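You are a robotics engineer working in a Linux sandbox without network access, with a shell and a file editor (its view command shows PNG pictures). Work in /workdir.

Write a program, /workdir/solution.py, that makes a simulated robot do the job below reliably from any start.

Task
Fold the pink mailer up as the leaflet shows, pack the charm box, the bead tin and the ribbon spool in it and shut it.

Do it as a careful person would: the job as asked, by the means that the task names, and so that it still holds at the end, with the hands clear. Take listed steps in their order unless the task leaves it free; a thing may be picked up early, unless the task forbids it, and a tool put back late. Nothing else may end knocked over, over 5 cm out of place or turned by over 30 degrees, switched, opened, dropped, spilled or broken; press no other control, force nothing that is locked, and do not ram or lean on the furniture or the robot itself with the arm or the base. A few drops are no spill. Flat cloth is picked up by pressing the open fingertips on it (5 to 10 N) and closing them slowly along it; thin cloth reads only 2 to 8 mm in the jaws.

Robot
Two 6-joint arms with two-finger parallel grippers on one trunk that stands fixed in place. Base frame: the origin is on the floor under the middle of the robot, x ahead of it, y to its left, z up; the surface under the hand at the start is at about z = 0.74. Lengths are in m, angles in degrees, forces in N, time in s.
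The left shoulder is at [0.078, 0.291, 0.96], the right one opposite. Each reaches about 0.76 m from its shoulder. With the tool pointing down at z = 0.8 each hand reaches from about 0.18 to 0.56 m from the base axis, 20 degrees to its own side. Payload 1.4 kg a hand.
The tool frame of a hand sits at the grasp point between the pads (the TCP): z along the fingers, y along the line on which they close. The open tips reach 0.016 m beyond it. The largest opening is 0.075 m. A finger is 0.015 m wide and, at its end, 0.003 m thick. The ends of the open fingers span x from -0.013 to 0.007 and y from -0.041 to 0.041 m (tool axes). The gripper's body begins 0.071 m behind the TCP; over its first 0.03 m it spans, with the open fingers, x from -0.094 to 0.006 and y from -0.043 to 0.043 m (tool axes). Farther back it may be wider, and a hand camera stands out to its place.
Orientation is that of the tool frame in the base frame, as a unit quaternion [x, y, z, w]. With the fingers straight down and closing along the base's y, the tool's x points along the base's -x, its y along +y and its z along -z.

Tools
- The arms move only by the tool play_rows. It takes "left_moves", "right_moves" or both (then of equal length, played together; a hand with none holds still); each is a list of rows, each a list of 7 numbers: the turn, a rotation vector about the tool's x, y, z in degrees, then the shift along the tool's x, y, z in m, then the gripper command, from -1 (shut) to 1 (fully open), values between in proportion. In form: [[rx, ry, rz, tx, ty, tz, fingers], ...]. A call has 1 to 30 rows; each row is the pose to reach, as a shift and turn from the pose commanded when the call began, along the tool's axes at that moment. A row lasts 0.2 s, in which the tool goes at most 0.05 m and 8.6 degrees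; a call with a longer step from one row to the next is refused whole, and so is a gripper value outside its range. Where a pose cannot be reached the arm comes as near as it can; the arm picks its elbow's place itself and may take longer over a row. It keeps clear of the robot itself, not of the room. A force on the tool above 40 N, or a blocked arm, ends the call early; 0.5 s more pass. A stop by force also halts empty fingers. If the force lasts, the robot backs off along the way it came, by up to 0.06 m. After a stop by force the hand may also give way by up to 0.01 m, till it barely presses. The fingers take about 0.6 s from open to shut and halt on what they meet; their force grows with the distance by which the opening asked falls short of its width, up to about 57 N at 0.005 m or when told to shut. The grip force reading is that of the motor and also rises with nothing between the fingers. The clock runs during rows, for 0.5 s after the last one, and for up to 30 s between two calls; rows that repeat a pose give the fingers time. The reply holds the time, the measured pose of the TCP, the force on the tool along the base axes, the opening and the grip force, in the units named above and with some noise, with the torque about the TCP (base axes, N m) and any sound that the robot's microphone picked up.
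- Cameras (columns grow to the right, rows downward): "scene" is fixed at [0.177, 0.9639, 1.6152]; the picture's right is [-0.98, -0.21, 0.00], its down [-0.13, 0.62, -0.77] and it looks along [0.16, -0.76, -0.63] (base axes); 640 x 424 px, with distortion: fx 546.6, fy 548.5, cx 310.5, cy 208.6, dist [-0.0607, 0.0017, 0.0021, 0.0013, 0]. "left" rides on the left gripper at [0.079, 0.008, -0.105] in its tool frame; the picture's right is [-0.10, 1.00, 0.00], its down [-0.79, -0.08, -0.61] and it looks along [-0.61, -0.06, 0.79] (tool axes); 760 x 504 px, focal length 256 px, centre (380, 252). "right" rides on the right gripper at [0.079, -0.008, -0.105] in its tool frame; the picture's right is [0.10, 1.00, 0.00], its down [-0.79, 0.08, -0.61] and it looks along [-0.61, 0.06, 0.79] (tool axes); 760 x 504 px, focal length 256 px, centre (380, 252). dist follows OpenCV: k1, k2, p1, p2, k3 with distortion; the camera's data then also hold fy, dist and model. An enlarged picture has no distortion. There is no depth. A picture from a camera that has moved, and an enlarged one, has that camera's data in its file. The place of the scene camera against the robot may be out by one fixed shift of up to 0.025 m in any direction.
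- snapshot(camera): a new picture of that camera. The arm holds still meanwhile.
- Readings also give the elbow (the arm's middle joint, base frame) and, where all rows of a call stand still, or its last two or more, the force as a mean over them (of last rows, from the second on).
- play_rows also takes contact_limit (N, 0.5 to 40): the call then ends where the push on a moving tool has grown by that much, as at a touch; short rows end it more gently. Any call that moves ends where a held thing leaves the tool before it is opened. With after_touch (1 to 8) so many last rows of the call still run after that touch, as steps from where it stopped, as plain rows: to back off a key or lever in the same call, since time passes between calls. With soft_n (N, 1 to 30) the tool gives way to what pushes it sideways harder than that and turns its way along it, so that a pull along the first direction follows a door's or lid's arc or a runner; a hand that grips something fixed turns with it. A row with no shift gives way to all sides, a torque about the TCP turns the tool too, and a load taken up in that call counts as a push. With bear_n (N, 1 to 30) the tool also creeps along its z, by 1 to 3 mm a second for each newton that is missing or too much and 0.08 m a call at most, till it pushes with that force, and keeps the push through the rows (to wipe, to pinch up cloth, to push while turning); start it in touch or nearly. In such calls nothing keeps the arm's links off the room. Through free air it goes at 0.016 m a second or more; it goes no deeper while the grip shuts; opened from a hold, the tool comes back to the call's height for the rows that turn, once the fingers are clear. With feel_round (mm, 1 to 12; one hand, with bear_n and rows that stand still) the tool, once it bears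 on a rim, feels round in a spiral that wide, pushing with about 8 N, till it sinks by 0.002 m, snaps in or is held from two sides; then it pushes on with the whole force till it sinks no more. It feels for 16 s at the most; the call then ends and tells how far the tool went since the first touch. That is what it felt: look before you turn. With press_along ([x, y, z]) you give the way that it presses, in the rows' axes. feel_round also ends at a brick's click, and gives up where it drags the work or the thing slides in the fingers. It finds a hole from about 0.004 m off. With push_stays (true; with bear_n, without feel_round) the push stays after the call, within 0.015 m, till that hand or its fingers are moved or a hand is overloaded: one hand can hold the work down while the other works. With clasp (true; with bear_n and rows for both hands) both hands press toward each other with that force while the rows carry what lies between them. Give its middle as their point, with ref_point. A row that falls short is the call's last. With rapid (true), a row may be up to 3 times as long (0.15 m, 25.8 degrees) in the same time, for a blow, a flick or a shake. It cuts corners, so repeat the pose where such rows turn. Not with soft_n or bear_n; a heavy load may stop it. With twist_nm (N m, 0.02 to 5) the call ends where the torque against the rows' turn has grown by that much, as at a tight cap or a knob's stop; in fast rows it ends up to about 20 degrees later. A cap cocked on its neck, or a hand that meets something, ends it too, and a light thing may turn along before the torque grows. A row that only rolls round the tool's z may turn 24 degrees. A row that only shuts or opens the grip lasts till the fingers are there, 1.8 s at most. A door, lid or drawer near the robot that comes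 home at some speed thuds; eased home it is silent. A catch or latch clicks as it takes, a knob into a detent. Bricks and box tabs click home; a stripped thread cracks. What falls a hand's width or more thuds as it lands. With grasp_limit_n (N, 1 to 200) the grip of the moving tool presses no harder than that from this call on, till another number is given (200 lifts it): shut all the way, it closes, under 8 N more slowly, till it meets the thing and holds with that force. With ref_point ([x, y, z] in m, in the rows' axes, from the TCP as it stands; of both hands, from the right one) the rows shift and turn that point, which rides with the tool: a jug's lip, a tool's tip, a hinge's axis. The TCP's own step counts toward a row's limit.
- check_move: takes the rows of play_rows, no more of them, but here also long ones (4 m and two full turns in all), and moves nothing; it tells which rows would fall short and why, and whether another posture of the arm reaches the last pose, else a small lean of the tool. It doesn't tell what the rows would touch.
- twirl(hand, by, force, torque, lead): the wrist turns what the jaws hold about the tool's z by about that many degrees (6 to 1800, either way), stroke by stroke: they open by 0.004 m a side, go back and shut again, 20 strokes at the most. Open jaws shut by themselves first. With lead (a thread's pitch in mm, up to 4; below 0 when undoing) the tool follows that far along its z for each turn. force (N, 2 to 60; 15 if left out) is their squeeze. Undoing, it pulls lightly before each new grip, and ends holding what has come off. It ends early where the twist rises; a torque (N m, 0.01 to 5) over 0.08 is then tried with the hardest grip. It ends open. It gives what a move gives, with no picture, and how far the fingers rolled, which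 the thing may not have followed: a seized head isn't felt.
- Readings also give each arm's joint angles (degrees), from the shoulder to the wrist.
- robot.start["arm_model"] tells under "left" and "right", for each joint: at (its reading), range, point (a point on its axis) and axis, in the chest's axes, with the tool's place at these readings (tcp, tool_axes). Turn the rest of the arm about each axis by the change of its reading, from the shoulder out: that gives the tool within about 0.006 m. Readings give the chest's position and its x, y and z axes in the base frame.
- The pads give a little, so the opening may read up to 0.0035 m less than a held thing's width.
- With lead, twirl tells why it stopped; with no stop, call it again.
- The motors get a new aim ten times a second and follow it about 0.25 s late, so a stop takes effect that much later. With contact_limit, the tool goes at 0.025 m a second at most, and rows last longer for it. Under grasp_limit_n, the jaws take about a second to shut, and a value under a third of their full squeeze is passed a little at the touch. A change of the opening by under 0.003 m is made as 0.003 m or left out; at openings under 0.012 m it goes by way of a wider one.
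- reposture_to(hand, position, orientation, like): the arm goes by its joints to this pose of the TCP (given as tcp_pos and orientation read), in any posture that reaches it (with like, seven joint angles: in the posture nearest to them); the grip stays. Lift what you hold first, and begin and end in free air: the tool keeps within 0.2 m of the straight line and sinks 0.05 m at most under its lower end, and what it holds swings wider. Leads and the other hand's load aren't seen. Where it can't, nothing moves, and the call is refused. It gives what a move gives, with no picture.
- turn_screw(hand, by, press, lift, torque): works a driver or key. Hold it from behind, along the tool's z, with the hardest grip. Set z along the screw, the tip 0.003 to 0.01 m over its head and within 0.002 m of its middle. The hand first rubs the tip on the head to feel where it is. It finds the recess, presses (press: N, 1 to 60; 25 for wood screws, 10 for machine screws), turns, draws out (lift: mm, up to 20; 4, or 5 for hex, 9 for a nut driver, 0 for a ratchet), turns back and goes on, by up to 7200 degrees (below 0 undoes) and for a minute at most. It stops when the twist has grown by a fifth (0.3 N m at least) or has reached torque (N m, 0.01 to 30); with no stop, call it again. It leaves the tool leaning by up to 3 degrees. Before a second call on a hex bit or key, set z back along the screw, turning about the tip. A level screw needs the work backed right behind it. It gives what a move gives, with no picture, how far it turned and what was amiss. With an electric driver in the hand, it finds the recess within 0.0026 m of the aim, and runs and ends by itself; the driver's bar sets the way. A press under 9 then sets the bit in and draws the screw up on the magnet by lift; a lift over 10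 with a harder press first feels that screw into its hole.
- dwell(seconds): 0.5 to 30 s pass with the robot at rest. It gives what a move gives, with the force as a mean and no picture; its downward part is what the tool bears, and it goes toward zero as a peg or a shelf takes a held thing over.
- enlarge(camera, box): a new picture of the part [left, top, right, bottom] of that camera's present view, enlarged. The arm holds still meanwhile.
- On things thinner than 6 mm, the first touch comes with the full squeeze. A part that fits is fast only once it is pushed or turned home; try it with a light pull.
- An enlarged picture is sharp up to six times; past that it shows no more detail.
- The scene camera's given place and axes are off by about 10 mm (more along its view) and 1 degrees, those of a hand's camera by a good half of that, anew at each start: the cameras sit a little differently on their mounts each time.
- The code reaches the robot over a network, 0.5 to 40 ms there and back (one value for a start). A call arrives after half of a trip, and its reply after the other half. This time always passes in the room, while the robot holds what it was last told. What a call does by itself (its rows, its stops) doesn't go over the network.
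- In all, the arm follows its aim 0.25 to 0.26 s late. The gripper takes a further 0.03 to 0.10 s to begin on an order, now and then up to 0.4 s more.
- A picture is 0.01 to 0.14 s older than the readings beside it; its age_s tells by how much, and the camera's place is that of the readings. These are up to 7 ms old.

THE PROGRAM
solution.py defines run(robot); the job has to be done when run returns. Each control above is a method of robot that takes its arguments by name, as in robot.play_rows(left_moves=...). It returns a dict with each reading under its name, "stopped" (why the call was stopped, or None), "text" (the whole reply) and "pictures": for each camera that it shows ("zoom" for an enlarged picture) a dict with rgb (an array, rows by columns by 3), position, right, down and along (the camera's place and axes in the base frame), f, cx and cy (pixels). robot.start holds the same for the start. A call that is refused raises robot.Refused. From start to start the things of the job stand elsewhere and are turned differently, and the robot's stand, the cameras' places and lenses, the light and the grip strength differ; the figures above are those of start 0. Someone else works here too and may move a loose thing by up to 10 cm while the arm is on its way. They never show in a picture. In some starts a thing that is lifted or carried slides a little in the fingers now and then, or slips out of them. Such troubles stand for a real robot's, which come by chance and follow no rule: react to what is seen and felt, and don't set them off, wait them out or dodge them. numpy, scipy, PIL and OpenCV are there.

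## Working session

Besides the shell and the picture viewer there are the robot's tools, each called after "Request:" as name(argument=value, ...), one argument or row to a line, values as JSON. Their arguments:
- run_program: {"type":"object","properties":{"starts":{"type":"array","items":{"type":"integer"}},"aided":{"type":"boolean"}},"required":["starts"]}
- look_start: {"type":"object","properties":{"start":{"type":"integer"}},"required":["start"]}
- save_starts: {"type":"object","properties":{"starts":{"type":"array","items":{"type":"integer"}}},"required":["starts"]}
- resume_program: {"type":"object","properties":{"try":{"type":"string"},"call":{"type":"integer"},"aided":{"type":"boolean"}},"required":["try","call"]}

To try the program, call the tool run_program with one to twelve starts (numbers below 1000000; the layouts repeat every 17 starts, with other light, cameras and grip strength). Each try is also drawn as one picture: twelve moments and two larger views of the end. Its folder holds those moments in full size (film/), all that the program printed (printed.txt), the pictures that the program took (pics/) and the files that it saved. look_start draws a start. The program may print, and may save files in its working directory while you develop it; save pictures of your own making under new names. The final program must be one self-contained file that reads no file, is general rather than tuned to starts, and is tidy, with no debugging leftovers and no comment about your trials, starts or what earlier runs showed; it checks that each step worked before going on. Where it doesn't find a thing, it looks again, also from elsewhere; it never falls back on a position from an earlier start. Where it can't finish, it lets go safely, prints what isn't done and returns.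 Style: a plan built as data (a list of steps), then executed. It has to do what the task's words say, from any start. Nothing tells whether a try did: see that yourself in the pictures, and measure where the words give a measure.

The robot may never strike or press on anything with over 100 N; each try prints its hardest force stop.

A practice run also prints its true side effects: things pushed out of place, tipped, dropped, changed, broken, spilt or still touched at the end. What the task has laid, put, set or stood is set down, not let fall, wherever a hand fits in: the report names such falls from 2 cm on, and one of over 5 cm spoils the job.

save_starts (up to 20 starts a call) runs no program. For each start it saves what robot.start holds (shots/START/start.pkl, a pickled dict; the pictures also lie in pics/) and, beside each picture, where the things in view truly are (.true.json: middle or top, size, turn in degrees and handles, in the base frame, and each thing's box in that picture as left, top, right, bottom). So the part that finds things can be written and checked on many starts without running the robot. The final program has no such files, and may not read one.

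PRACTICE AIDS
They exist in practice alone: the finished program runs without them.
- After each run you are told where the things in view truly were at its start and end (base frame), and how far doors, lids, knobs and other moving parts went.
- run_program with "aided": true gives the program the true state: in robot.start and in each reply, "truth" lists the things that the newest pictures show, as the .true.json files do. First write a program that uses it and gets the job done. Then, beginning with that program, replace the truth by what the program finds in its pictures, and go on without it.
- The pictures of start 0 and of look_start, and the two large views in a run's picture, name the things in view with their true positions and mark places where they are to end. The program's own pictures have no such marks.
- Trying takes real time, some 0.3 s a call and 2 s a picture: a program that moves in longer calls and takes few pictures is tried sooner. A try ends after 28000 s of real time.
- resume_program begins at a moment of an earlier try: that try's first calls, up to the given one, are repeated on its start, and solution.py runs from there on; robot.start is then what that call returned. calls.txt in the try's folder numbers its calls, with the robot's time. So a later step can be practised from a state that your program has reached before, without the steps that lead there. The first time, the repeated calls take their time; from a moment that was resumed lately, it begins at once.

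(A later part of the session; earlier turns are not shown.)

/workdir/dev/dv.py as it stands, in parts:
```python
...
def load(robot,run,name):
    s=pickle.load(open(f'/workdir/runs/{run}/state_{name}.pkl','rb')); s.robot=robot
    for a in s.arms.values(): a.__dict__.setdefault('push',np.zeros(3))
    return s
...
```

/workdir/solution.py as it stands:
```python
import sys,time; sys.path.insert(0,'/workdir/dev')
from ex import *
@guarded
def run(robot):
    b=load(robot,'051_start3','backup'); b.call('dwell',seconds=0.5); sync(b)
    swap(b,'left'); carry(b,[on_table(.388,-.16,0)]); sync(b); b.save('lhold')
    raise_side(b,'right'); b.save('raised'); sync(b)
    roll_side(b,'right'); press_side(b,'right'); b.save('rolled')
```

```bash
cd /workdir; ls pics start0 start0/pics; cat runs/056_start3/log.txt | cut -c1-220; ls runs/056_start3 runs/056_start3/pics
```

```text
pics:

start0:
pics

start0/pics:
000_left.json
000_left.png
000_right.json
000_right.png
000_scene.json
000_scene.png
425 hold    l [-65.1 61 30.5] aim+ [0 -1 3] felt [0.2 -0.2 -9.8] w2.2 | box [5 6 2] 1 0 BW=80 FW=83 LBE=101 LFE=101 LID=-22 RBE=97 RFE=99
== saved lhold at call 431
437 lifted  l [-59.3 64.5 52.4] aim+ [1 -2 3] felt [-0.2 -0.2 0.7] w2.2 | box [4 8 16] 0 9 BW=79 FW=83 LBE=101 LFE=101 LOW=2 RFE=99
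439 under   r [2.9 -205.5 7.2] aim+ [-3 7 1] felt [0.2 2.4 -1.5] w0.0 | box [5 10 15] 0 9 BW=79 FW=83 LBE=101 LFE=101 LOW=3 RBE=97 RFE=99
443 down    l [-58.4 66.2 30.8] aim+ [0 -6 3] felt [0.3 -1.4 -10.8] w2.2 | box [6 10 1] 0 0 BW=78 FW=92 LBE=101 LFE=101 RBE=97 RFE=99 RIW=4 ROW=8 RWT=5
445 up30    r [1.7 -187.2 43.4] aim+ [-2 3 -1] felt [0.2 1.3 0.6] w0.0 | box [6 10 2] 0 0 BW=78 FW=92 LBE=101 LFE=101 RBE=97 RFE=99 RIW=10 ROW=20 RWT=11
447 up60    r [1.9 -151.8 82.8] aim+ [-2 1 -1] felt [-0.2 1.3 -0.3] w0.0 | box [6 10 2] 0 0 FW=92 LBE=101 LFE=101 RBE=97 RFE=99 RIW=6 ROW=50 RWT=7
449 up88    r [0.6 -105.7 100] aim+ [-1 0 -1] felt [0.1 1.7 -1.4] w0.0 | box [6 10 2] 0 0 FW=92 LBE=101 LFE=101 RBE=97 RFE=99 RIW=5 ROW=78 RWT=6
== saved raised at call 449
451 open    r [-1.3 -110.9 89.1] aim+ [1 0 1] felt [0.3 0.4 -0.4] w45.1 | box [5 5 2] 0 0 FW=92 RBE=97 RFE=99 RIW=3 ROW=80 RWT=4
453 0.09    r [-1 -87.1 92.4] aim+ [1 -2 -2] felt [1 3.8 -2.3] w45.1 | box [5 5 1] 0 0 FW=92 RBE=97 RFE=99 RIW=9 ROW=91 RWT=12
455 0.084   r [-1.4 -74.8 85.1] aim+ [1 -2 -1] felt [0.7 4.3 -5] w45.1 | box [5 5 2] 0 0 FW=92 RBE=97 RFE=102 RIW=12 ROW=91 RWT=36
457 0.073   r [-1.4 -67.9 73.6] aim+ [1 0 -1] felt [0.6 3.5 -7] w45.1 | box [5 5 1] 0 0 FW=92 RBE=97 RFE=102 RIW=18 ROW=91 RWT=61
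459 0.063   r [-1.5 -68 64.1] aim+ [1 2 -1] felt [1.6 3.3 -10.8] w45.1 | box [5 5 1] 0 0 FW=92 RBE=97 RFE=101 RIW=40 ROW=91 RWT=63
461 0.052   r [-4.6 -56.1 53.2] aim+ [4 -5 -1] felt [0.6 -0 -6.7] w45.4 | box [5 5 1] 0 0 BW=78 FW=91 RBE=96 RFE=101 RIW=52 ROW=90 RWT=63
463 0.038   r [-4.4 -54.9 35.1] aim+ [4 -2 3] felt [-0.2 -1.1 -1.8] w45.4 | box [5 5 1] 0 0 BW=78 FW=91 RBE=94 RFE=101 RIW=79 ROW=91 RWT=57
465 0.016   r [-0.1 -52.4 17.2] aim+ [0 -5 -1] felt [0.3 -1.2 -1.5] w45.4 | box [5 5 1] 0 0 BW=79 FW=91 RBE=89 RFE=97 RIW=89 ROW=88 RWT=54
467 w28     r [0.5 -82 15.7] aim+ [11 -8 6] felt [1 -1.7 1.3] w29.7 | box [5 4 2] 0 0 BW=79 FW=91 RBE=89 RFE=93 RIW=110 ROW=89 RWT=49
    ! 469 stopped in row 3 (right hand): the held thing left the tool; the commanded pose is now the measured one
469 leant   r [13 -81.3 14.5] aim+ [0 0 0] felt [0 0 0] w26.9 | box [13 5 1] 3 0 BW=80 FW=90 RBE=89 RFE=92 RIW=112 ROW=89 RWT=49
471 w12     r [16.7 -87.3 15] aim+ [15 -3 9] felt [4.1 -0.4 -1.7] w13.7 | box [16 7 2] 3 0 BW=81 FW=90 RBE=90 RFE=90 RIW=122 ROW=90 RWT=52
== saved squeezedr at call 471
473 press8  r [25.6 -86.4 13.7] aim+ [6 -3 -2] felt [10 0.9 -19.4] w12.9 | box [21 9 1] 5 0 BW=81 FW=89 RBE=90 RFE=90 RIW=122 ROW=90 RWT=54
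    ! 475 stopped in row 1 (right hand): the held thing left the tool; the commanded pose is now the measured one
475 press14 r [26.9 -85.9 15.4] aim+ [0 0 0] felt [0 0 0] w12.6 | box [22 9 2] 5 0 BW=82 FW=89 RBE=90 RFE=90 RIW=121 ROW=90 RWT=56
477 press20 r [22.8 -87.8 8.1] aim+ [9 -2 4] felt [5.4 0.2 -25.1] w12.6 | box [22 9 1] 5 0 BW=82 FW=89 RBE=90 RFE=90 RIW=120 ROW=90 RWT=57
479 press25 r [22.2 -88 7.6] aim+ [10 -2 4] felt [5.3 0.2 -26.2] w12.3 | box [22 9 1] 5 0 BW=82 FW=89 RBE=90 RFE=90 RIW=120 ROW=90 RWT=57
481 press30 r [22.5 -87.9 7.6] aim+ [9 -2 4] felt [5.2 0.3 -26.4] w12.3 | box [22 9 1] 5 0 BW=82 FW=89 RBE=90 RFE=90 RIW=119 ROW=90 RWT=57
483 press35 r [22.5 -87.9 7.6] aim+ [9 -2 4] felt [5.2 0.3 -26.4] w12.3 | box [22 9 1] 5 0 BW=82 FW=89 RBE=90 RFE=90 RIW=119 ROW=90 RWT=57
485 shut    r [22.4 -88.7 7.8] aim+ [9 -1 4] felt [5.9 0.9 -27.4] w8.7 | box [22 9 2] 5 0 BW=82 FW=89 RBE=90 RFE=90 RIW=121 ROW=90 RWT=59
487 loose   r [22.9 -88.4 7.9] aim+ [9 -2 4] felt [5.4 0.3 -26.8] w14.0 | box [22 9 1] 5 0 BW=82 FW=89 RBE=90 RFE=90 RIW=118 ROW=90 RWT=58
489 shut    r [22.9 -89 7.9] aim+ [9 -1 4] felt [5.3 0.8 -26.8] w9.0 | box [23 9 1] 5 0 BW=82 FW=89 RBE=90 RFE=90 RIW=120 ROW=90 RWT=59
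== saved pressedr at call 490
492 unloadedr [28.1 -87.3 16] aim+ [4 -2 2] felt [3.1 0.2 -4.6] w9.0 | box [23 9 1] 5 0 BW=82 FW=89 RBE=90 RFE=90 RIW=120 ROW=90 RWT=60
494 opened  r [29 -86.3 16.7] aim+ [3 -4 1] felt [1.2 -0.5 -0.9] w30.0 | box [23 9 1] 5 0 BW=82 FW=89 RBE=90 RFE=90 RIW=113 ROW=90 RWT=55
496 free    r [30.6 -88.8 86.3] aim+ [1 -1 1] felt [-1.1 -0.2 1.5] w30.0 | box [23 8 2] 5 0 FW=89 RBE=88 RFE=90 RIW=72 ROW=53 RWT=33
== saved rolled at call 497
runs/056_start3:
calls.txt
film
film.png
log.txt
pics
printed.txt
solution.py
state_lhold.pkl
state_pressedr.pkl
state_raised.pkl
state_rolled.pkl
state_squeezedr.pkl

runs/056_start3/pics:
545_right.json
545_right.png
552_right.json
552_right.png
```

View /workdir/start0/pics/000_scene.png

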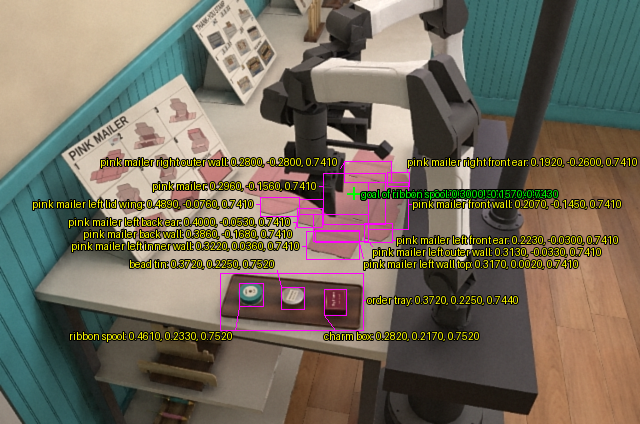

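```bash
cd /workdir; python3 -c "
import json
d=json.load(open('shots/3/pics/000_scene.true.json'))
for t in (d if isinstance(d,list) else d['things']): print(t)
" | cut -c1-420; cat runs/054_start3/log.txt | cut -c1-200; cat runs/055_start3/log.txt | cut -c1-200
```

```text
{'name': 'pink mailer', 'centre': [0.344, -0.135, 0.741], 'size': [0.186, 0.118, 0.003], 'yaw': -83.0, 'tilt': 0, 'foot_top_z': [0.74, 0.743], 'box': [153, 270, 268, 387]}
{'name': 'charm box', 'centre': [0.335, 0.172, 0.752], 'size': [0.056, 0.044, 0.017], 'yaw': -99.0, 'tilt': 0, 'foot_top_z': [0.744, 0.761], 'box': [140, 198, 148, 218]}
{'name': 'pink mailer inside', 'top': [0.348, -0.134, 0.743], 'size': [0.142, 0.091], 'yaw': -83.0}
{'name': 'bead tin', 'centre': [0.422, 0.152, 0.752], 'size': [0.048, 0.048, 0.017], 'yaw': -113.0, 'tilt': 0, 'foot_top_z': [0.744, 0.761]}
{'name': 'ribbon spool', 'centre': [0.51, 0.132, 0.752], 'size': [0.05, 0.05, 0.017], 'yaw': -88.0, 'tilt': 0, 'foot_top_z': [0.744, 0.761], 'box': [228, 177, 253, 200]}
{'name': 'pink mailer front wall', 'centre': [0.255, -0.146, 0.741], 'moves': 'turns', 'axis': [-0.12, 0.99, 0.0], 'pivot': [0.286, -0.142, 0.741], 'now': 0.0, 'shut_open': [90.0, 0.0], 'box': [120, 302, 201, 407]}
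{'name': 'order tray', 'centre': [0.422, 0.152, 0.744], 'size': [0.12, 0.29, 0.009], 'yaw': -103.0, 'tilt': 0, 'foot_top_z': [0.74, 0.749], 'box': [125, 167, 272, 233]}
{'name': 'pink mailer left outer wall', 'centre': [0.329, -0.01, 0.741], 'moves': 'turns', 'axis': [0.99, 0.12, 0.0], 'pivot': [0.333, -0.042, 0.741], 'now': -0.0, 'shut_open': [90.0, 0.0], 'box': [140, 249, 215, 301]}
{'name': 'pink mailer left front ear', 'centre': [0.242, -0.03, 0.741], 'handles': [[0.243, -0.009, 0.741]], 'moves': 'turns', 'axis': [0.99, 0.12, 0.0], 'pivot': [0.243, -0.056, 0.741], 'now': -0.0, 'shut_open': [90.0, 0.0], 'box': [117, 282, 153, 319]}
{'name': 'pink mailer back wall', 'centre': [0.434, -0.123, 0.741], 'moves': 'turns', 'axis': [0.12, -0.99, 0.0], 'pivot': [0.403, -0.127, 0.741], 'now': -0.0, 'shut_open': [90.0, 0.0], 'box': [215, 257, 299, 347]}
{'name': 'pink mailer left inner wall', 'centre': [0.321, 0.058, 0.741], 'handles': [[0.318, 0.081, 0.741]], 'moves': 'turns', 'axis': [0.99, 0.12, 0.0], 'pivot': [0.325, 0.027, 0.741], 'now': 0.0, 'shut_open': [90.0, 0.0], 'box': [130, 237, 168, 273]}
{'name': 'pink mailer right outer wall', 'centre': [0.36, -0.259, 0.741], 'moves': 'turns', 'axis': [-0.99, -0.12, 0.0], 'pivot': [0.356, -0.227, 0.741], 'now': -0.0, 'shut_open': [90.0, 0.0], 'box': [201, 348, 288, 422]}
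{'name': 'pink mailer right front ear', 'centre': [0.27, -0.261, 0.741], 'handles': [[0.277, -0.281, 0.741]], 'moves': 'turns', 'axis': [-0.99, -0.12, 0.0], 'pivot': [0.265, -0.235, 0.741], 'now': -0.0, 'shut_open': [90.0, 0.0], 'box': [164, 385, 214, 431]}
{'name': 'pink mailer left wall top', 'centre': [0.325, 0.024, 0.741], 'moves': 'turns', 'axis': [0.99, 0.12, 0.0], 'pivot': [0.325, 0.021, 0.741], 'now': 0.0, 'shut_open': [90.0, 0.0], 'box': [141, 260, 169, 276]}
{'name': 'pink mailer left back ear', 'centre': [0.419, -0.008, 0.741], 'handles': [[0.412, 0.012, 0.741]], 'moves': 'turns', 'axis': [0.99, 0.12, 0.0], 'pivot': [0.424, -0.034, 0.741], 'now': 0.0, 'shut_open': [90.0, 0.0], 'box': [205, 242, 245, 271]}
{'name': 'pink mailer right back ear', 'centre': [0.447, -0.239, 0.741], 'handles': [[0.446, -0.26, 0.741]], 'moves': 'turns', 'axis': [-0.99, -0.12, 0.0], 'pivot': [0.446, -0.213, 0.741], 'now': 0.0, 'shut_open': [90.0, 0.0], 'box': [268, 329, 308, 372]}
237 85      r [70 -66.7 144.2] aim+ [1 2 0] felt [-2.6 0.9 -3.8] w2.2 | box [-2 6 2] 1 0 BW=84 FW=80 LFE=-10 RFE=-10
239 115     r [25.1 -68.3 138.6] aim+ [-4 3 -1] felt [-3.6 1.1 -7.5] w2.2 | box [-3 7 1] 1 0 BW=105 FW=80 LFE=-10 LID=-5 RFE=-10
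241 146     r [-3.7 -68.6 119.9] aim+ [-1 3 -4] felt [-1.7 4.3 -15.6] w2.2 | box [-3 7 1] 1 0 BW=138 FW=80 LBE=-2 LFE=-10 LID=-38 RBE=-2 RFE=-10
243 158     r [-6 -69.5 113.6] aim+ [-5 4 -9] felt [-1 8 -23] w2.2 | box [-3 7 1] 1 0 BW=141 FW=80 LBE=-7 LFE=-10 LID=-40 RBE=-7 RFE=-10
245 170     r [-8.8 -71.6 107.9] aim+ [-6 6 -16] felt [0.7 14.8 -36.7] w2.2 | box [-3 7 1] 1 0 BW=144 FW=80 LBE=-14 LFE=-10 LID=-42 RBE=-14 RFE=-10
246 held    r [-14.6 -69.7 94.1] aim+ [0 5 -2] felt [0.7 6.1 -23.1] w2.2 | box [-3 7 1] 1 0 BW=162 FW=80 LBE=-75 LFE=-10 LID=-62 RBE=-75 RFE=-10
== saved over at call 247
249 back    r [67 -64.7 140.9] aim+ [2 -1 0] felt [-0 0.5 -1.2] w2.2 | box [-2 7 2] 2 0 BW=102 FW=80 LBE=-37 LFE=-10 LID=-28 RBE=-37
251 back    r [106.9 -64.1 133.7] aim+ [3 -1 -1] felt [0.3 -0 -0.7] w2.2 | box [-2 7 2] 2 0 BW=85 FW=80 LBE=-37 LFE=-10 LID=-26 RBE=-37
257 free    r [140 -110.1 191] aim+ [3 1 0] felt [0.3 -0.1 0.1] w40.0 | box [-3 8 2] 2 0 BW=85 FW=80 LBE=-37 LFE=-10 LID=-26 RFE=-10
== saved bw at call 257
265 start   l [-339.7 31.7 203.1] aim+ [0 1 1] felt [-0 0.1 0.9] w40.0 | box [-3 7 1] 1 0 BW=85 LID=-26 RBE=-37 RFE=-10
275 pinch   r [-65.9 -0.5 33.1] aim+ [2 0 0] felt [0.1 -0.1 0.1] w2.2 | box [-2 6 2] 1 0 BW=84 FW=80 LBE=-37 LFE=-10 LID=-26 RBE=-37 RFE=-10
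283 carried r [-78.1 -0.6 111.3] aim+ [-1 0 0] felt [-0.4 0.2 2.2] w40.3 | box [5 3 2] 0 0 BW=80 FW=80 LBE=-34 LFE=-10 LID=-28 RBE=-34 RFE=-10
295 hold    l [-67.1 59.2 32.3] aim+ [1 0 1] felt [-0.1 0.1 -9.6] w2.5 | box [6 4 2] 1 0 BW=80 FW=82 LBE=-34 LFE=-10 LID=-28 RFE=-10
== saved lhold at call 295
299 RBE     r [90.4 -126.5 17.8] aim+ [2 3 2] felt [0.4 0.7 -0.3] w0.0 | box [6 4 2] 1 0 BW=80 FW=83 LFE=-10 RBE=-47
301 RBE60   r [22.6 -111.8 20.8] aim+ [6 -5 -1] felt [-0.2 0.2 0.1] w0.0 | box [6 4 2] 1 0 BW=80 FW=83 RBE=-42
303 RBE140  r [32.1 -63.8 22.3] aim+ [-2 1 -2] felt [1.3 1.2 -1.3] w0.0 | box [6 4 2] 1 0 BW=80 FW=83 RBE=-42
305 RBE170  r [56.8 -54 25.2] aim+ [-9 3 -5] felt [-0.3 0 -0.9] w0.0 | box [6 4 2] 1 0 BW=80 FW=83 RBE=-42
308 rest    r [23.3 -146.5 89.7] aim+ [0 -1 0] felt [0.2 -0.2 0.2] w0.0 | box [6 4 2] 1 0 BW=80 FW=83 LFE=-10 RBE=-41 RFE=-10
312 RFE     r [-91.5 -123.5 22.2] aim+ [0 0 0] felt [-0.1 0.5 -0.5] w0.0 | box [6 4 2] 1 0 BW=80 FW=83 LBE=-34 LFE=-10 RFE=-10
314 RFE60   r [-31 -117.9 25.9] aim+ [2 1 1] felt [0.9 2.2 -0.9] w0.0 | box [8 6 2] 2 0 BW=80 FW=82 RFE=53
316 RFE140  r [-34.2 -64.2 30.8] aim+ [3 1 1] felt [-0.6 1.7 -0.9] w0.0 | box [8 6 2] 2 0 BW=80 FW=82 RFE=148
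318 RFE165  r [-49.7 -54.2 30.6] aim+ [4 2 1] felt [-1.7 2.6 -2] w0.0 | box [8 6 2] 2 0 BW=80 FW=82 RFE=172
321 rest    r [-24.1 -146.8 99.5] aim+ [0 -1 0] felt [0.1 0.2 -0.1] w0.0 | box [8 6 2] 2 0 BW=80 FW=83 LFE=-10 RBE=-34 RFE=101
341 hold    r [-63.3 -62.8 30.3] aim+ [3 3 3] felt [-0.3 0.2 -8.7] w2.2 | box [5 5 2] 1 0 BW=80 FW=83 LFE=-10 LID=-29 RBE=-34 RFE=99
== saved rhold at call 341
345 LBE     l [92.6 128 19] aim+ [0 -5 1] felt [-0.3 -0.9 -0.8] w0.0 | box [5 5 2] 1 1 BW=80 FW=84 LBE=-47 RFE=99
347 LBE60   l [23.8 115.3 21.3] aim+ [4 2 -1] felt [0.2 -0.6 -0.5] w0.0 | box [5 5 2] 1 0 BW=80 FW=84 LBE=-41
349 LBE140  l [37.7 61.5 28.4] aim+ [-8 2 -8] felt [-0.4 0.4 0.3] w0.0 | box [5 5 2] 1 0 BW=80 FW=84 LBE=-41
351 LBE170  l [57 53.4 24.5] aim+ [-9 -2 -5] felt [0.3 0.2 -0] w0.0 | box [6 5 2] 1 0 BW=80 FW=84 LBE=-40
354 rest    l [21.9 146.3 89.1] aim+ [1 1 1] felt [0.2 0.1 0.4] w0.0 | box [6 5 2] 1 0 BW=80 FW=84 LBE=-40 LFE=-10 RFE=99
358 LFE     l [-89.7 123.6 22.1] aim+ [-2 0 0] felt [-0.2 0.4 1.1] w0.0 | box [6 5 2] 1 0 BW=80 FW=84 LFE=-10 RBE=-34 RFE=99
360 LFE60   l [-32.4 115.1 25.4] aim+ [4 2 1] felt [0.8 -0.1 0.8] w0.0 | box [7 4 2] 0 0 BW=80 FW=84 LFE=55
362 LFE140  l [-31.8 65 30.1] aim+ [1 -2 2] felt [-1.2 0.4 0.7] w0.0 | box [7 4 2] 0 0 BW=80 FW=84 LFE=138
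364 LFE165  l [-51.8 53.6 29] aim+ [7 -1 3] felt [-1.2 0.7 0.8] w0.0 | box [7 4 2] 0 0 BW=80 FW=84 LFE=172
367 rest    l [-23.7 147.6 98.9] aim+ [0 0 1] felt [0.7 -1.6 -1.9] w0.0 | box [7 4 2] 0 0 BW=80 FW=84 LBE=-36 LFE=101 RFE=99
== saved ears at call 367
371 behind  l [113.8 118.6 79.1] aim+ [-1 0 1] felt [-0.2 0.6 -0.1] w0.0 | box [6 5 2] 0 0 BW=80 FW=84 LBE=-36 LID=-29 RFE=99
373 pushed  l [67.6 120.5 92.2] aim+ [2 -2 4] felt [-0.7 0.1 0] w0.0 | box [5 5 3] 0 2 FW=85 LBE=-36 LFE=101 LLW=2 LID=-29 RFE=99
376 free    l [100.2 167.9 82.9] aim+ [1 0 4] felt [0.1 -0.1 0.3] w0.0 | box [6 5 2] 0 0 BW=82 FW=84 LBE=-36 RFE=99
== saved backup at call 376
382 lifted  r [-58.2 -63.3 56.3] aim+ [0 1 -1] felt [0.3 0.4 0.2] w2.2 | box [6 4 21] 0 9 BW=82 FW=83 RBE=-34 RFE=99
384 under   l [4.1 203.8 5.9] aim+ [-4 -5 2] felt [1.1 -4 -2.4] w0.0 | box [6 3 21] 0 9 BW=82 FW=83 LBE=-36 LFE=101 RFE=99
388 down    r [-59.9 -64 30.5] aim+ [1 4 3] felt [-0.4 0.6 -9.3] w2.2 | box [5 3 2] 0 0 BW=82 FW=91 LBE=-36 LFE=101 LIW=4 LOW=10 LWT=5 RBE=-33 RFE=99
390 up30    l [3.6 184.3 44.2] aim+ [-4 0 -2] felt [0.5 -2.2 -0.7] w0.0 | box [5 3 1] 0 0 BW=82 FW=91 LBE=-36 LFE=101 LIW=10 LOW=23 LWT=11 RBE=-33 RFE=99
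392 up60    l [2.5 151.5 82.3] aim+ [-3 -1 0] felt [-0.3 -1.1 0.1] w0.0 | box [5 3 1] 0 0 BW=82 FW=91 LBE=-36 LFE=101 LIW=6 LOW=51 LWT=7 RFE=99
394 up88    l [1.7 106 99.3] aim+ [-2 0 0] felt [-0.4 -0.6 0.4] w0.0 | box [5 3 1] 0 0 BW=82 FW=91 LBE=-39 LFE=101 LIW=6 LOW=80 LWT=6 RFE=99
== saved raised at call 394
396 open    l [-1 112.4 90.4] aim+ [1 -1 0] felt [0 -0.4 -0] w44.8 | box [6 5 2] 1 0 BW=81 FW=91 LBE=-42 LFE=101 LIW=4 LOW=79 LWT=4
398 0.09    l [-1.2 90.1 90.2] aim+ [1 -1 0] felt [1 -4.8 -1.9] w44.8 | box [6 5 2] 1 0 BW=82 FW=92 LBE=-52 LFE=101 LIW=8 LOW=89 LWT=12
400 0.084   l [-2.2 76.4 83.5] aim+ [2 0 0] felt [0.8 -4.4 -4.4] w44.8 | box [6 5 2] 1 1 BW=80 FW=92 LBE=-52 LFE=102 LIW=12 LOW=91 LWT=36
402 0.073   l [-1.9 70.2 72.5] aim+ [2 -2 0] felt [0.9 -3.9 -6.9] w44.8 | box [6 5 2] 1 1 BW=80 FW=92 LBE=-52 LFE=102 LIW=16 LOW=91 LWT=62
404 0.063   l [-1.7 69.5 66.1] aim+ [2 -3 -3] felt [1.2 -3.2 -8.8] w44.8 | box [6 5 2] 1 1 BW=80 FW=92 LBE=-52 LFE=101 LIW=32 LOW=91 LWT=64
406 0.052   l [0.1 59.8 50.9] aim+ [0 2 1] felt [0.3 -0.7 -5.1] w45.1 | box [6 5 2] 1 1 BW=81 FW=91 LBE=-52 LFE=101 LIW=57 LOW=90 LWT=66
408 0.038   l [-0.2 55.5 36.2] aim+ [0 2 2] felt [-0 0.7 -2.1] w45.1 | box [6 5 2] 1 1 BW=80 FW=91 LBE=-52 LFE=101 LIW=68 LOW=90 LWT=68
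410 0.016   l [2.5 51.1 20.4] aim+ [-3 6 -4] felt [0 0.7 -1.4] w45.1 | box [6 5 2] 1 1 BW=81 FW=91 LBE=-52 LFE=99 LIW=74 LOW=90 LWT=70
412 w0.033  l [2.9 78.8 17.1] aim+ [-3 11 -1] felt [-0.3 0.9 -0.6] w33.0 | box [6 5 2] 1 1 BW=80 FW=91 LBE=-52 LFE=95 LIW=85 LOW=90 LWT=70
414 w0.022  l [2.9 83.6 16.6] aim+ [-3 6 -1] felt [-0.5 0.6 -0.1] w22.1 | box [6 5 2] 1 1 BW=80 FW=91 LBE=-52 LFE=92 LIW=95 LOW=89 LWT=71
    ! 416 stopped in row 3 (left hand): the held thing left the tool; the commanded pose is now the measured one
416 w0.012  l [2.7 88.8 15.7] aim+ [0 0 0] felt [0 0 0] w9.5 | box [6 5 2] 1 1 BW=80 FW=91 LBE=-51 LFE=90 LIW=110 LOW=90 LWT=69
418 shut    l [3.4 89.7 16.2] aim+ [-1 -1 -1] felt [-0 -0.1 -0.1] w8.4 | box [6 5 2] 1 1 BW=80 FW=91 LBE=-51 LFE=90 LIW=111 LOW=90 LWT=69
== saved squeezedl at call 419
421 opened  l [3.2 88.9 16.3] aim+ [-1 0 -1] felt [-0.1 -0 -0.1] w30.5 | box [6 5 2] 1 1 BW=80 FW=91 LBE=-52 LFE=90 LIW=102 LOW=89 LWT=65
423 free    l [-26 92.3 88.1] aim+ [-2 -3 1] felt [-0.3 -0.1 0.6] w30.5 | box [5 8 3] 1 1 BW=79 FW=92 LBE=-37 LFE=90 LIW=63 LOW=56 LWT=40
== saved rolled at call 424
451 loose   l [4.8 87.8 21.2] aim+ [0 0 0] felt [-0.1 0 -0] w13.7 | box [5 5 2] 1 0 BW=81 FW=91 LBE=90 LFE=90 LIW=121 LOW=90 LWT=52
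453 leant   l [24.3 88.8 18.3] aim+ [8 1 4] felt [1.5 0.3 0.3] w13.7 | box [15 4 2] 0 0 BW=82 FW=90 LBE=90 LFE=90 LIW=120 LOW=90 LWT=54
455 press4  l [23.5 88.6 16.7] aim+ [8 1 0] felt [2.1 0 -4.2] w13.4 | box [15 4 2] 0 0 BW=82 FW=90 LBE=90 LFE=90 LIW=120 LOW=90 LWT=54
457 press10 l [22.2 88.8 14.3] aim+ [10 1 0] felt [2.5 -0.2 -9.9] w13.4 | box [15 4 2] 0 0 BW=82 FW=90 LBE=90 LFE=90 LIW=118 LOW=90 LWT=56
459 press16 l [20.5 88.8 11.9] aim+ [11 1 0] felt [2.8 -0.2 -14.9] w13.4 | box [15 4 2] 0 0 BW=82 FW=90 LBE=90 LFE=90 LIW=116 LOW=90 LWT=59
461 press22 l [20.4 89 11.8] aim+ [12 1 0] felt [3 -0.3 -14.8] w13.4 | box [15 4 2] 0 0 BW=82 FW=90 LBE=90 LFE=90 LIW=115 LOW=90 LWT=60
463 press28 l [20.4 88.8 11.9] aim+ [11 1 0] felt [3 -0.3 -15.2] w13.4 | box [14 4 2] 0 0 BW=82 FW=90 LBE=90 LFE=90 LIW=114 LOW=90 LWT=61
466 shut    l [20.7 90.5 11.8] aim+ [11 0 0] felt [3 -0.5 -15.2] w8.7 | box [14 4 2] 0 0 BW=82 FW=90 LBE=90 LFE=90 LIW=116 LOW=90 LWT=64
468 loose   l [20.6 88.9 11.8] aim+ [11 1 0] felt [2.7 -0.1 -14.8] w13.7 | box [14 4 2] 0 0 BW=82 FW=90 LBE=90 LFE=90 LIW=111 LOW=90 LWT=64
470 shut    l [20.6 90.8 11.5] aim+ [11 0 0] felt [2.6 -0.2 -14.8] w8.7 | box [14 4 2] 0 0 BW=82 FW=90 LBE=90 LFE=90 LIW=114 LOW=90 LWT=66
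== saved pressed at call 470
472 unloadedl [24.7 90.8 16.9] aim+ [7 -1 1] felt [1.8 -0.2 -0] w8.7 | box [15 4 2] 0 0 BW=83 FW=90 LBE=90 LFE=90 LIW=114 LOW=90 LWT=66
474 opened  l [26.9 88.4 18.6] aim+ [5 2 -1] felt [1.5 0 -0.2] w29.7 | box [13 4 2] 0 0 BW=82 FW=90 LBE=89 LFE=90 LIW=110 LOW=89 LWT=55
476 free    l [29.7 90.1 82.3] aim+ [2 0 5] felt [-0.1 0.2 1.1] w29.7 | box [8 6 2] 1 0 BW=81 FW=91 LBE=88 LFE=90 LIW=72 LOW=57 LWT=37
```

```bash
cd /workdir; cat runs/054_start3/solution.py runs/055_start3/solution.py; cat runs/045_start3/solution.py; cat runs/039_start3/solution.py; cat dev/plan.py
```

```text
import sys,time; sys.path.insert(0,'/workdir/dev')
from ex import *
@guarded
def run(robot):
    b=load(robot,'045_start3','lidpinch'); b.call('dwell',seconds=0.5); G2=grip(.08,-.065,33,1)
    L=lambda a:b.place('lid',ang(BW=a,LID=min(0,98-a)))@G2
    for As,f in(((55,70,85),(-3,0,-2)),((100,115),(-3,0,-6)),((130,146),(-2,0,-9)),((158,),(-1,0,-10)),((170,),(0,0,-12))):
        b.work('right',[L(a) for a in As],f); b.rep('right',f'{As[-1]}')
    b.call('dwell',seconds=6); b.rep('right','held'); b.look('left'); b.save('over')
    b.work('right',[b.place('lid',ang(BW=a,LID=l))@G2 for a,l in((145,-50),(120,-35),(100,-25))]); b.rep('right','back')
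    b.work('right',b.place('lid',ang(BW=80,LID=-20))@G2); b.rep('right','back')
    b.angles.update(ang(BW=80,LID=-20)); b.let_go('right',.08); b.rep('right','free'); b.save('bw')
    b.let_go('left',.05); park(b,'left'); sync(b); b.rep('left','start')
    b.travel('right',downward((.33,-.12,1.0),-60))
    reposition(b,[on_table(.39,-.19,-55),on_table(.38,-.2,-25),on_table(.358,-.195,0)]); park(b,'right')
    holder(b,'left'); sync(b); b.rep('left','hold'); b.save('lhold')
    ear(b,'RBE'); ear(b,'RFE'); swap(b,'right'); b.save('rhold')
    ear(b,'LBE'); ear(b,'LFE'); b.save('ears'); raise_back(b,'left'); b.save('backup')
    raise_side(b,'left'); b.save('raised'); sync(b)
    roll_side(b,'left'); b.save('rolled')
import sys,time; sys.path.insert(0,'/workdir/dev')
from ex import *
@guarded
def run(robot):
    b=load(robot,'053_start3','squeezedl'); b.call('dwell',seconds=0.5); sync(b); s='left'; O=[s[0].upper()+k for k in('OW','WT','IW','FE','BE')]+['BW','FW']
    P=lambda z,lean,u:side_pose(b,s,(-.0035,z),0,0,lean,u)[0]
    b.fingers(s,.0135); b.rep(s,'loose',only=O)
    b.work(s,[P(.024,35,.015),P(.022,48,.032)],step=.015); b.rep(s,'leant',only=O)
    for z,f in((.017,4),(.014,10),(.012,16),(.012,22),(.012,28)):
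        b.work(s,P(z,48,.032),-f*Z,step=.015,linger=1); b.rep(s,f'press{f}',only=O)
    b.look(s); b.fingers(s,0); b.rep(s,'shut',only=O); b.fingers(s,.0135);  b.rep(s,'loose',only=O); b.fingers(s,0); b.rep(s,'shut',only=O); b.save('pressed')
    b.work(s,P(.018,48,.032)); b.rep(s,'unloaded',only=O)
    b.fingers(s,.03); b.rep(s,'opened',only=O); b.go(s,pose(None,.07*Z)@b.arms[s].aim); b.rep(s,'free',only=O); b.look(s)
import sys,time; sys.path.insert(0,'/workdir/dev')
from dv import *
@guarded
def run(robot):
    b=load(robot,'039_start3','pried'); b.call('dwell',seconds=0.5); b.angles={}
    W=lambda *a,**k:b.work('left',*a,**k)
    b.go('right',b.hand((.105,-.015,.003),(-.25,.28,-.93),(-.1,-1,0)),-22*Z,step=.015); b.rep('right','pivot')
    zl,xl=np.array((.6,-.35,-.72)),(-.28,1,0); S=lambda p,k=0:b.hand(p,zl+k*(np.array((.86,-.4,-.31))-zl),xl); v=.06
    W([S((-.13,.12,.09)),S((-.135,.125,.025))],opening=0,linger=1); W([S((-.105,.11,.016)),S((-.098,v,.016))],step=.015); b.rep('left','under')
    def tip(a):
        P=fold(ang(TIP=a,BW=a))['front wall']; k=np.clip((a-16)/30,0,1)
        return S(app(P,(.043,-v,-.024+.019*k)),k),P[:3,2]
    As=np.arange(16,104,2.); T,D=zip(*map(tip,As))
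    b.follow('left',T,D,1,most=5,stride=.03,trace=lambda i,f:b.rep('left',f'{As[i]:.0f} {f:.1f}'))
    b.call('dwell',seconds=2); b.rep('left','top')
    W([T[i] for i in (-1,-10,-20,-30)]); W([pose(None,b.vec((-.03,.04,0)))@T[-30],pose(None,b.vec((-.05,.12,.12)))@T[-30]]); b.rep('left','back')
    b.unhold('right',.16); sync(b,ang(TIP=40,BW=40)); b.rep('right','free'); b.go('left',downward((.27,.17,.97))); b.save('tipped'); b.scene()
    G=grip(.033,-.055,-28,-1); M0=b.M; M1=on_table(.39,-.12,-65); t=b.angles['tipped']
    T=b.place('front wall')@G; b.travel('right',[downward((.36,-.2,.97),-30),pose(None,.02*Z)@back(T,.06)])
    b.pinch('right','front wall',G); b.rep('right','pinch')
    st=[(between(M0,M1,k),ang(TIP=t*(1-k),FW=(t+20)*k)) for k in(.25,.5,.75,1)]
    b.go('right',[b.place('front wall',A,M)@G for M,A in st],np.outer((0,1,2,3),-Z),step=.02); b.M=M1; b.angles['tipped']=0; b.rep('right','down')
    F=lambda a:b.place('front wall',ang(FW=a))@G
    b.go('right',[F(80),F(100)],-4*Z); b.rep('right','100')
    b.go('right',[F(120),F(140)],-7*Z); b.rep('right','140')
    b.go('right',F(148),-9*Z); b.rep('right','148'); b.call('dwell',seconds=10); b.rep('right','held'); b.scene()
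    b.go('right',[F(125),F(105),F(86)],-2*Z); b.let_go('right',.07); b.rep('right','free'); sync(b,ang(FW=85)); b.save('fw')
    G2=grip(.08,-.065,33,1); T=b.place('lid')@G2
    b.travel('right',[downward((.36,-.2,.97),-30),back(T,.07)],opening=.04)
    GH=grip(.032,-.06,0,-1); b.pinch('left','front wall',GH,.06); b.go('left',b.place('front wall',ang(FW=80))@GH,-10*Z); b.holder='left',10; sync(b); b.rep('left','hold')
    b.pinch('right','lid',G2,.07); b.rep('right','lid'); b.save('lidpinch')
    L=lambda a:b.place('lid',ang(BW=a,LID=min(0,100-a)))@G2
    for a,f in((55,(-3,0,-1)),(70,(-3,0,-2)),(85,(-3,0,-3)),(100,(-3,0,-5)),(115,(-3,0,-8)),(130,(-2,0,-10)),(146,(-1,0,-14))):
        b.work('right',L(a),f); b.rep('right',f'{a}')
    b.call('dwell',seconds=10); b.rep('right','held'); b.scene()
    b.work('right',[b.place('lid',ang(BW=a,LID=l))@G2 for a,l in((120,-30),(100,-22),(86,-18))]); b.rep('right','back')
    b.angles.update(ang(BW=86,LID=-18)); b.let_go('right',.08); b.rep('right','free'); b.scene(); b.save('bw')
import sys; sys.path.insert(0,'/workdir/dev')
from dv import *
@guarded
def run(robot):
    b=load(robot,'037_start3','rheld'); b.call('dwell',seconds=0.5); M=sync(b); b.holder='right',22
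    n=-X; w=.05; E=np.array([-.1208,.055,0]); l=18; W=lambda *a,**k:b.work('left',*a,**k)
    zt=lambda t:(-Z*cos(t)-n*sin(t))*cos(l)-Y*sin(l); at=(.0,np.sign(frame(zt(6),Y)[:,1]@n)*w/2,.016)
    H=lambda p,t=6:b.hand(p,zt(t),Y,at)
    arc=lambda a,r,v:np.array([.059-r*cos(a),v,r*sin(a)])
    for N,A,tt in ((7.5,58,0.3),):
        W([H(E+.015*n+.1*Z,15),H(E+.007*n+.006*Z)],linger=1,opening=w)
        W([H(E+.006*n)]*2,[0*Z,-2*Z],step=.01)
        W(H(E),-3*n-2*Z,step=.01)
        W(H(E),-N*n-4*Z); b.rep('left','edge',at)
        As=np.linspace(0,A,7)[1:]
        W([H(arc(a,.178,E[1]),6+tt*a) for a in As],[rot(Y,a)@(-N*n+2*min(a/16,1)*Z) for a in As],step=.025); b.rep('left',f'N{N}',at)
        W([H(arc(A*.5,.179,E[1]),12),H(arc(A*.5,.2,E[1]),12)],[rot(Y,A*.5)@(-N*n*.4),0*Z],step=.015); b.rep('left','free',at)
        if b.angs()['BW']>6: break
    else: return
    b.save('pried')
    zl,xl=(.6,-.35,-.72),(-.28,1,0); S=lambda p:b.hand(p,zl,xl); v=.06
    W([S((-.128,v,.085)),S((-.118,v,.048))],opening=0,linger=1); W(S((-.09,v,.03)),step=.015); b.rep('left','under')
    b.unhold('right',.03); b.rep('left','rest')
    b.hold('right',(.025,-.03,.003),(.05,.15,-1),(-.4,-.9,0),24); b.rep('right','floor'); b.rep('left','floor'); b.scene()
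    for a in (60,90,120,150,170,178):
        P=fold({'front wall':a})['front wall']
        W(S(app(P,(.043,-v,-.0055))),4.5*P[:3,2],step=.012); b.rep('left',f'fw{a}')
    W(S(app(P,(.043,-v,-.0055))),9*P[:3,2],linger=2); b.rep('left',f'press'); b.scene(); b.save('fwflat')
    for a in (150,120,90,70):
        P=fold({'front wall':a})['front wall']
        W(S(app(P,(.043,-v,-.0065)))); b.rep('left',f'fw{a}')
    b.save('fwdone')
import sys; sys.path.insert(0,'/workdir/dev')
from dv import *
def hand_cloud(w=0.0,side='right'):
    P=[]
    zs=[16,12,8,2,-4,-10,-18,-26,-34,-42,-52,-60,-68]
    for z in zs:
        x0=np.interp(-z,[-16,8,42,52,68],[-7,-27,-62,-96,-96]); t=np.interp(-z,[-16,8,42,52,68],[3.3,7,24,27,29])
        for x in np.linspace(x0,7,max(2,int((7-x0)/12)+2)):
            for s in(1,-1):
                P.append((x,s*(t+w*500),z,0))
                if w>0.01 or x in(x0,7): P.append((x,s*w*500,z,0))
    for x in np.linspace(-85,-4,6):
        for y in np.linspace(-33,33,5):
            if x in(-85,-4) or abs(y)==33: P.append((x,y,-80,11))
    P+=[(-44,0,z,30) for z in(-110,-135,-160,-180)]+[(-84,0,-100,16)]+[(x,0,-123,7) for x in range(-10,70,12)]+[(84,8*SIGN[side],-118,20)]
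    P=np.array(P,float)/1000
    return P[:,:3],P[:,3]
def ik(side,T):
    """vectorised; returns room (deg), q-ish, extra spheres"""
    R=T[:,:3,:3]; W=T[:,:3,3]+R@np.array([-.044,0,-.167]); b=np.array([.06,.3*SIGN[side],.96])
    d=W-b; r=np.hypot(d[:,0],d[:,1]); e=np.c_[d[:,:2]/r[:,None],0*r]; n=np.cross(Z,e); z=R[:,:,2]
    zr=(z*e).sum(1); zn=(z*n).sum(1); pitch=np.degrees(np.arctan2(-z[:,2],zr)); j5=np.degrees(np.arcsin(np.clip(zn,-1,1)))
    d4=e*cos(pitch)[:,None]-Z*sin(pitch)[:,None]; a5=-e*sin(pitch)[:,None]-Z*cos(pitch)[:,None]
    j6=np.degrees(np.arctan2((np.cross(a5,R[:,:,0])*z).sum(1),(a5*R[:,:,0]).sum(1)))
    pr=r-.02-.0737*cos(pitch); pz=d[:,2]+.0737*sin(pitch); D=np.hypot(pr,pz); L1,L2=.264,.2522
    c=(D*D-L1*L1-L2*L2)/(2*L1*L2); bend=np.degrees(np.arccos(np.clip(c,-1,1)))
    up=np.degrees(np.arctan2(pz,pr)+np.arctan2(L2*sin(bend),L1+L2*cos(bend))); j2=90-up; j3=bend+13.7; j4=pitch-j2-(j3-90)
    room=np.min([88-abs(j4),75-abs(j5),118-abs(j6),j3-35,175-j3,118-j2],axis=0); room[c>1]=-30
    J4=W-.0737*d4; El=b+e*(.02+L1*cos(up))[:,None]+Z*(L1*sin(up))[:,None]
    ex=np.stack([W-a5*.04,W-a5*.062,J4,J4*.8+El*.2,J4*.6+El*.4,J4*.4+El*.6,J4*.2+El*.8,El],1)
    return room,np.c_[j2,j3,j4,j5,j6],ex
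EXR=np.array([.03,.03,.042,.035,.035,.035,.035,.045])
def panel_dist(P,poses,names=None):
    out={}
    for n,T in poses.items():
        if names is not None and n not in names: continue
        L=(P-T[:3,3].astype(np.float32))@T[:3,:3].astype(np.float32); C=PANELS[n].corners[:,:2]; E=np.roll(C,-1,0)-C
        N=np.c_[E[:,1],-E[:,0]]/np.linalg.norm(E,axis=1)[:,None]
        d2=(L[...,:2]@N.T.astype(np.float32)-(N*C).sum(1).astype(np.float32)).max(-1)
        out[n]=np.hypot(np.maximum(d2,0),L[...,2])-CARD/2
    return out
def body(side,T,w,M):
    """points (box frame) and radii of hands at box-frame poses T"""
    P,r=hand_cloud(w,side); room,q,ex=ik(side,M@T)
    pts=np.concatenate([np.einsum('nij,pj->npi',T[:,:3,:3],P)+T[:,None,:3,3],app(inv(M),ex)],1)
    far=np.r_[np.minimum(np.linalg.norm(P-(0,w/2,.016),axis=1),np.linalg.norm(P-(0,-w/2,.016),axis=1)),np.full(len(EXR),.2)]
    return pts.astype(np.float32),np.r_[r,EXR],far,room,q
def gaps(side,T,w,M,angles,other=None,skip=(),near=0.012):
    """clearances (m) per obstacle, as dict of (N,P) arrays"""
    pts,r,far,room,q=body(side,T,w,M)
    g={n:d-r for n,d in panel_dist(pts,fold(angles)).items() if n not in skip}
    g['table']=pts[...,2]-r
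    Wd=app(M,pts); g['plate']=np.hypot(np.maximum(Wd[...,0]-.175,0),np.maximum(np.maximum(.775-Wd[...,2],Wd[...,2]-.86),0))-r
    if other is not None:
        from scipy.spatial import cKDTree
        op,orr,_,_,_=body(other[0],other[1][None],other[2],M); op=op[0]
        sm=orr==0; d=cKDTree(op[sm]).query(pts,distance_upper_bound=.1)[0]
        big=(np.linalg.norm(pts[:,:,None]-op[~sm],axis=-1)-orr[~sm]).min(-1)
        g['other']=np.minimum(d,big)-r-.018
    return g,far,room,q
def show(tag,side,T,w,Ms,angles,other=None,skip=()):
    res={};rooms=[]
    for M in Ms:
        g,far,room,q=gaps(side,T[None],w,M,angles,other,skip); rooms.append(room[0])
        for n,d in g.items():
            d=np.where(far>0.02,d[0],1); i=d.argmin()
            if d[i]<res.get(n,(1,))[0]: res[n]=(d[i],far[i])
    inv_={v:k for k,v in ABB.items()}
    low=' '.join(f'{inv_.get(n,n)}:{d*1000:.0f}@{f*1000:.0f}' for n,(d,f) in sorted(res.items(),key=lambda x:x[1]) if d<0.016)
    print(f'{tag:9s}z{np.round(T[:3,2],2)} x{np.round(T[:3,0],2)} room',np.round(rooms).astype(int),'q',np.round(q[0]).astype(int),low)
def grid(step=12):
    Rs=[]
    for t in np.arange(0,97,step):
        for a in np.arange(0,360,360/max(1,round(360*sin(min(t,90))/step))):
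            z=np.array([sin(t)*cos(a),sin(t)*sin(a),-cos(t)]); R0=rot(np.cross(-Z,z)+1e-9,t)@frame(-Z,-X)
            Rs+=[R0@rot(Z,s) for s in np.arange(0,360,15)]
    return np.array(Rs)
GRID=grid()
def at_tip(R,p,at=(0,0,.016)):
    T=np.tile(np.eye(4),(len(R),1,1)); T[:,:3,:3]=R; T[:,:3,3]=p-R@np.array(at); return T
def cost(side,T,w,Ms,angles_list,other=None,skip=(),want=.016,slope=.3):
    c=np.zeros(len(T))
    for M in Ms: c+=np.maximum(14-ik(side,M@T)[0],0)**2*1.0
    ok=np.nonzero(c<300)[0]; c[c>=300]=1e5
    for i in range(0,len(ok),300):
        j=ok[i:i+300]; worst=np.zeros(len(j))
        for k,A in enumerate(angles_list):
            g,far,_,_=gaps(side,T[j],w,Ms[0],A,other if k==0 else None,skip)
            need=np.minimum(want,slope*far-.003)
            for n,d in g.items():
                v=np.maximum(need-d,0)*1000; worst=np.maximum(worst,v.max(1)**2+0.15*(v**2).sum(1))
        c[j]+=worst
    return c
def sweep(side,frames,Ms,w=0.0,other=None,smooth=0.01,extra=None,**kw):
    """frames: list of (tag, tip, angles, skip). DP over orientations."""
    C=[]
    for tag,p,A,skip in frames:
        c=cost(side,at_tip(GRID,p),w,Ms,A if isinstance(A,list) else [A],other,skip,**kw)
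        if extra: c=c+extra(tag,GRID)
        C.append(c)
    keep=[np.argsort(c)[:500] for c in C]; tot=C[0][keep[0]]; back=[]
    for k in range(1,len(C)):
        tr=np.einsum('aij,bij->ab',GRID[keep[k]],GRID[keep[k-1]]); d=np.degrees(np.arccos(np.clip((tr-1)/2,-1,1)))
        m=tot[None]+smooth*d**2; back.append(m.argmin(1)); tot=m.min(1)+C[k][keep[k]]
    i=tot.argmin(); idx=[i]
    for bk in back[::-1]: i=bk[i]; idx.append(i)
    Rs=[GRID[keep[k][i]] for k,i in enumerate(idx[::-1])]; out=[]
    for (tag,p,A,skip),R in zip(frames,Rs):
        T=at_tip(R[None],p)[0]; out.append(T); show(tag,side,T,w,Ms,A[-1] if isinstance(A,list) else A,other,skip)
    return out
def on(panel,A,x,y,off=0.0065):
    return app(fold(A)[ABB[panel]],(x,y,-off))
def TT(p,z,x,at=(0,0,.016)): return tool(np.eye(4),p,z,x,at)
MS=[on_table(.37,-.15,0),on_table(.38,-.24,0)]
if __name__=='__main__':
    st=pickle.load(open('/workdir/shots/3/start.pkl','rb')); U=np.random.default_rng(0).uniform
    for s in SIDES:
        a=Arm(st,s)
        for _ in range(3):
            T=downward(U((.3,-.1,.78),(.45,.1,.9)),*U(-40,40,3)); br=np.degrees(np.arctan2(*(T[:2,3]-a.points[0,:2])[::-1]))
            print(s,a.solve(T,np.array([br*a.axes[0,2],30,100,50,90,0]))[0].round()[1:],ik(s,T[None])[1][0].round())
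    print(len(GRID),len(hand_cloud()[0]))
def cmd(side,T,f,M):
    """box-frame commanded pose for a box-frame pose and push"""
    global _B
    if '_B' not in globals(): _B=load(None,'035_start3','rheld')
    a=_B.arms[side]; W=M@T; br=np.degrees(np.arctan2(*(W[:2,3]-a.points[0,:2])[::-1]))
    q,_=a.joints_for(W,np.array([br*a.axes[0,2],30,100,50,90,0])); g=a.give(q,M[:3,:3]@np.array(f,float))
    return inv(M)@a.true_pose(q+g)
def pair(tag,L,fl,wl,R,fr,wr,Ms):
    out=[]
    for M in Ms:
        g,far,_,_=gaps('left',cmd('left',L,fl,M)[None],wl,M,{},('right',cmd('right',R,fr,M),wr)); d=g['other'][0]; out.append(f'{d.min()*1000:.0f}@{far[d.argmin()]*1000:.0f}')
    print(tag,'hand-hand',out)
```

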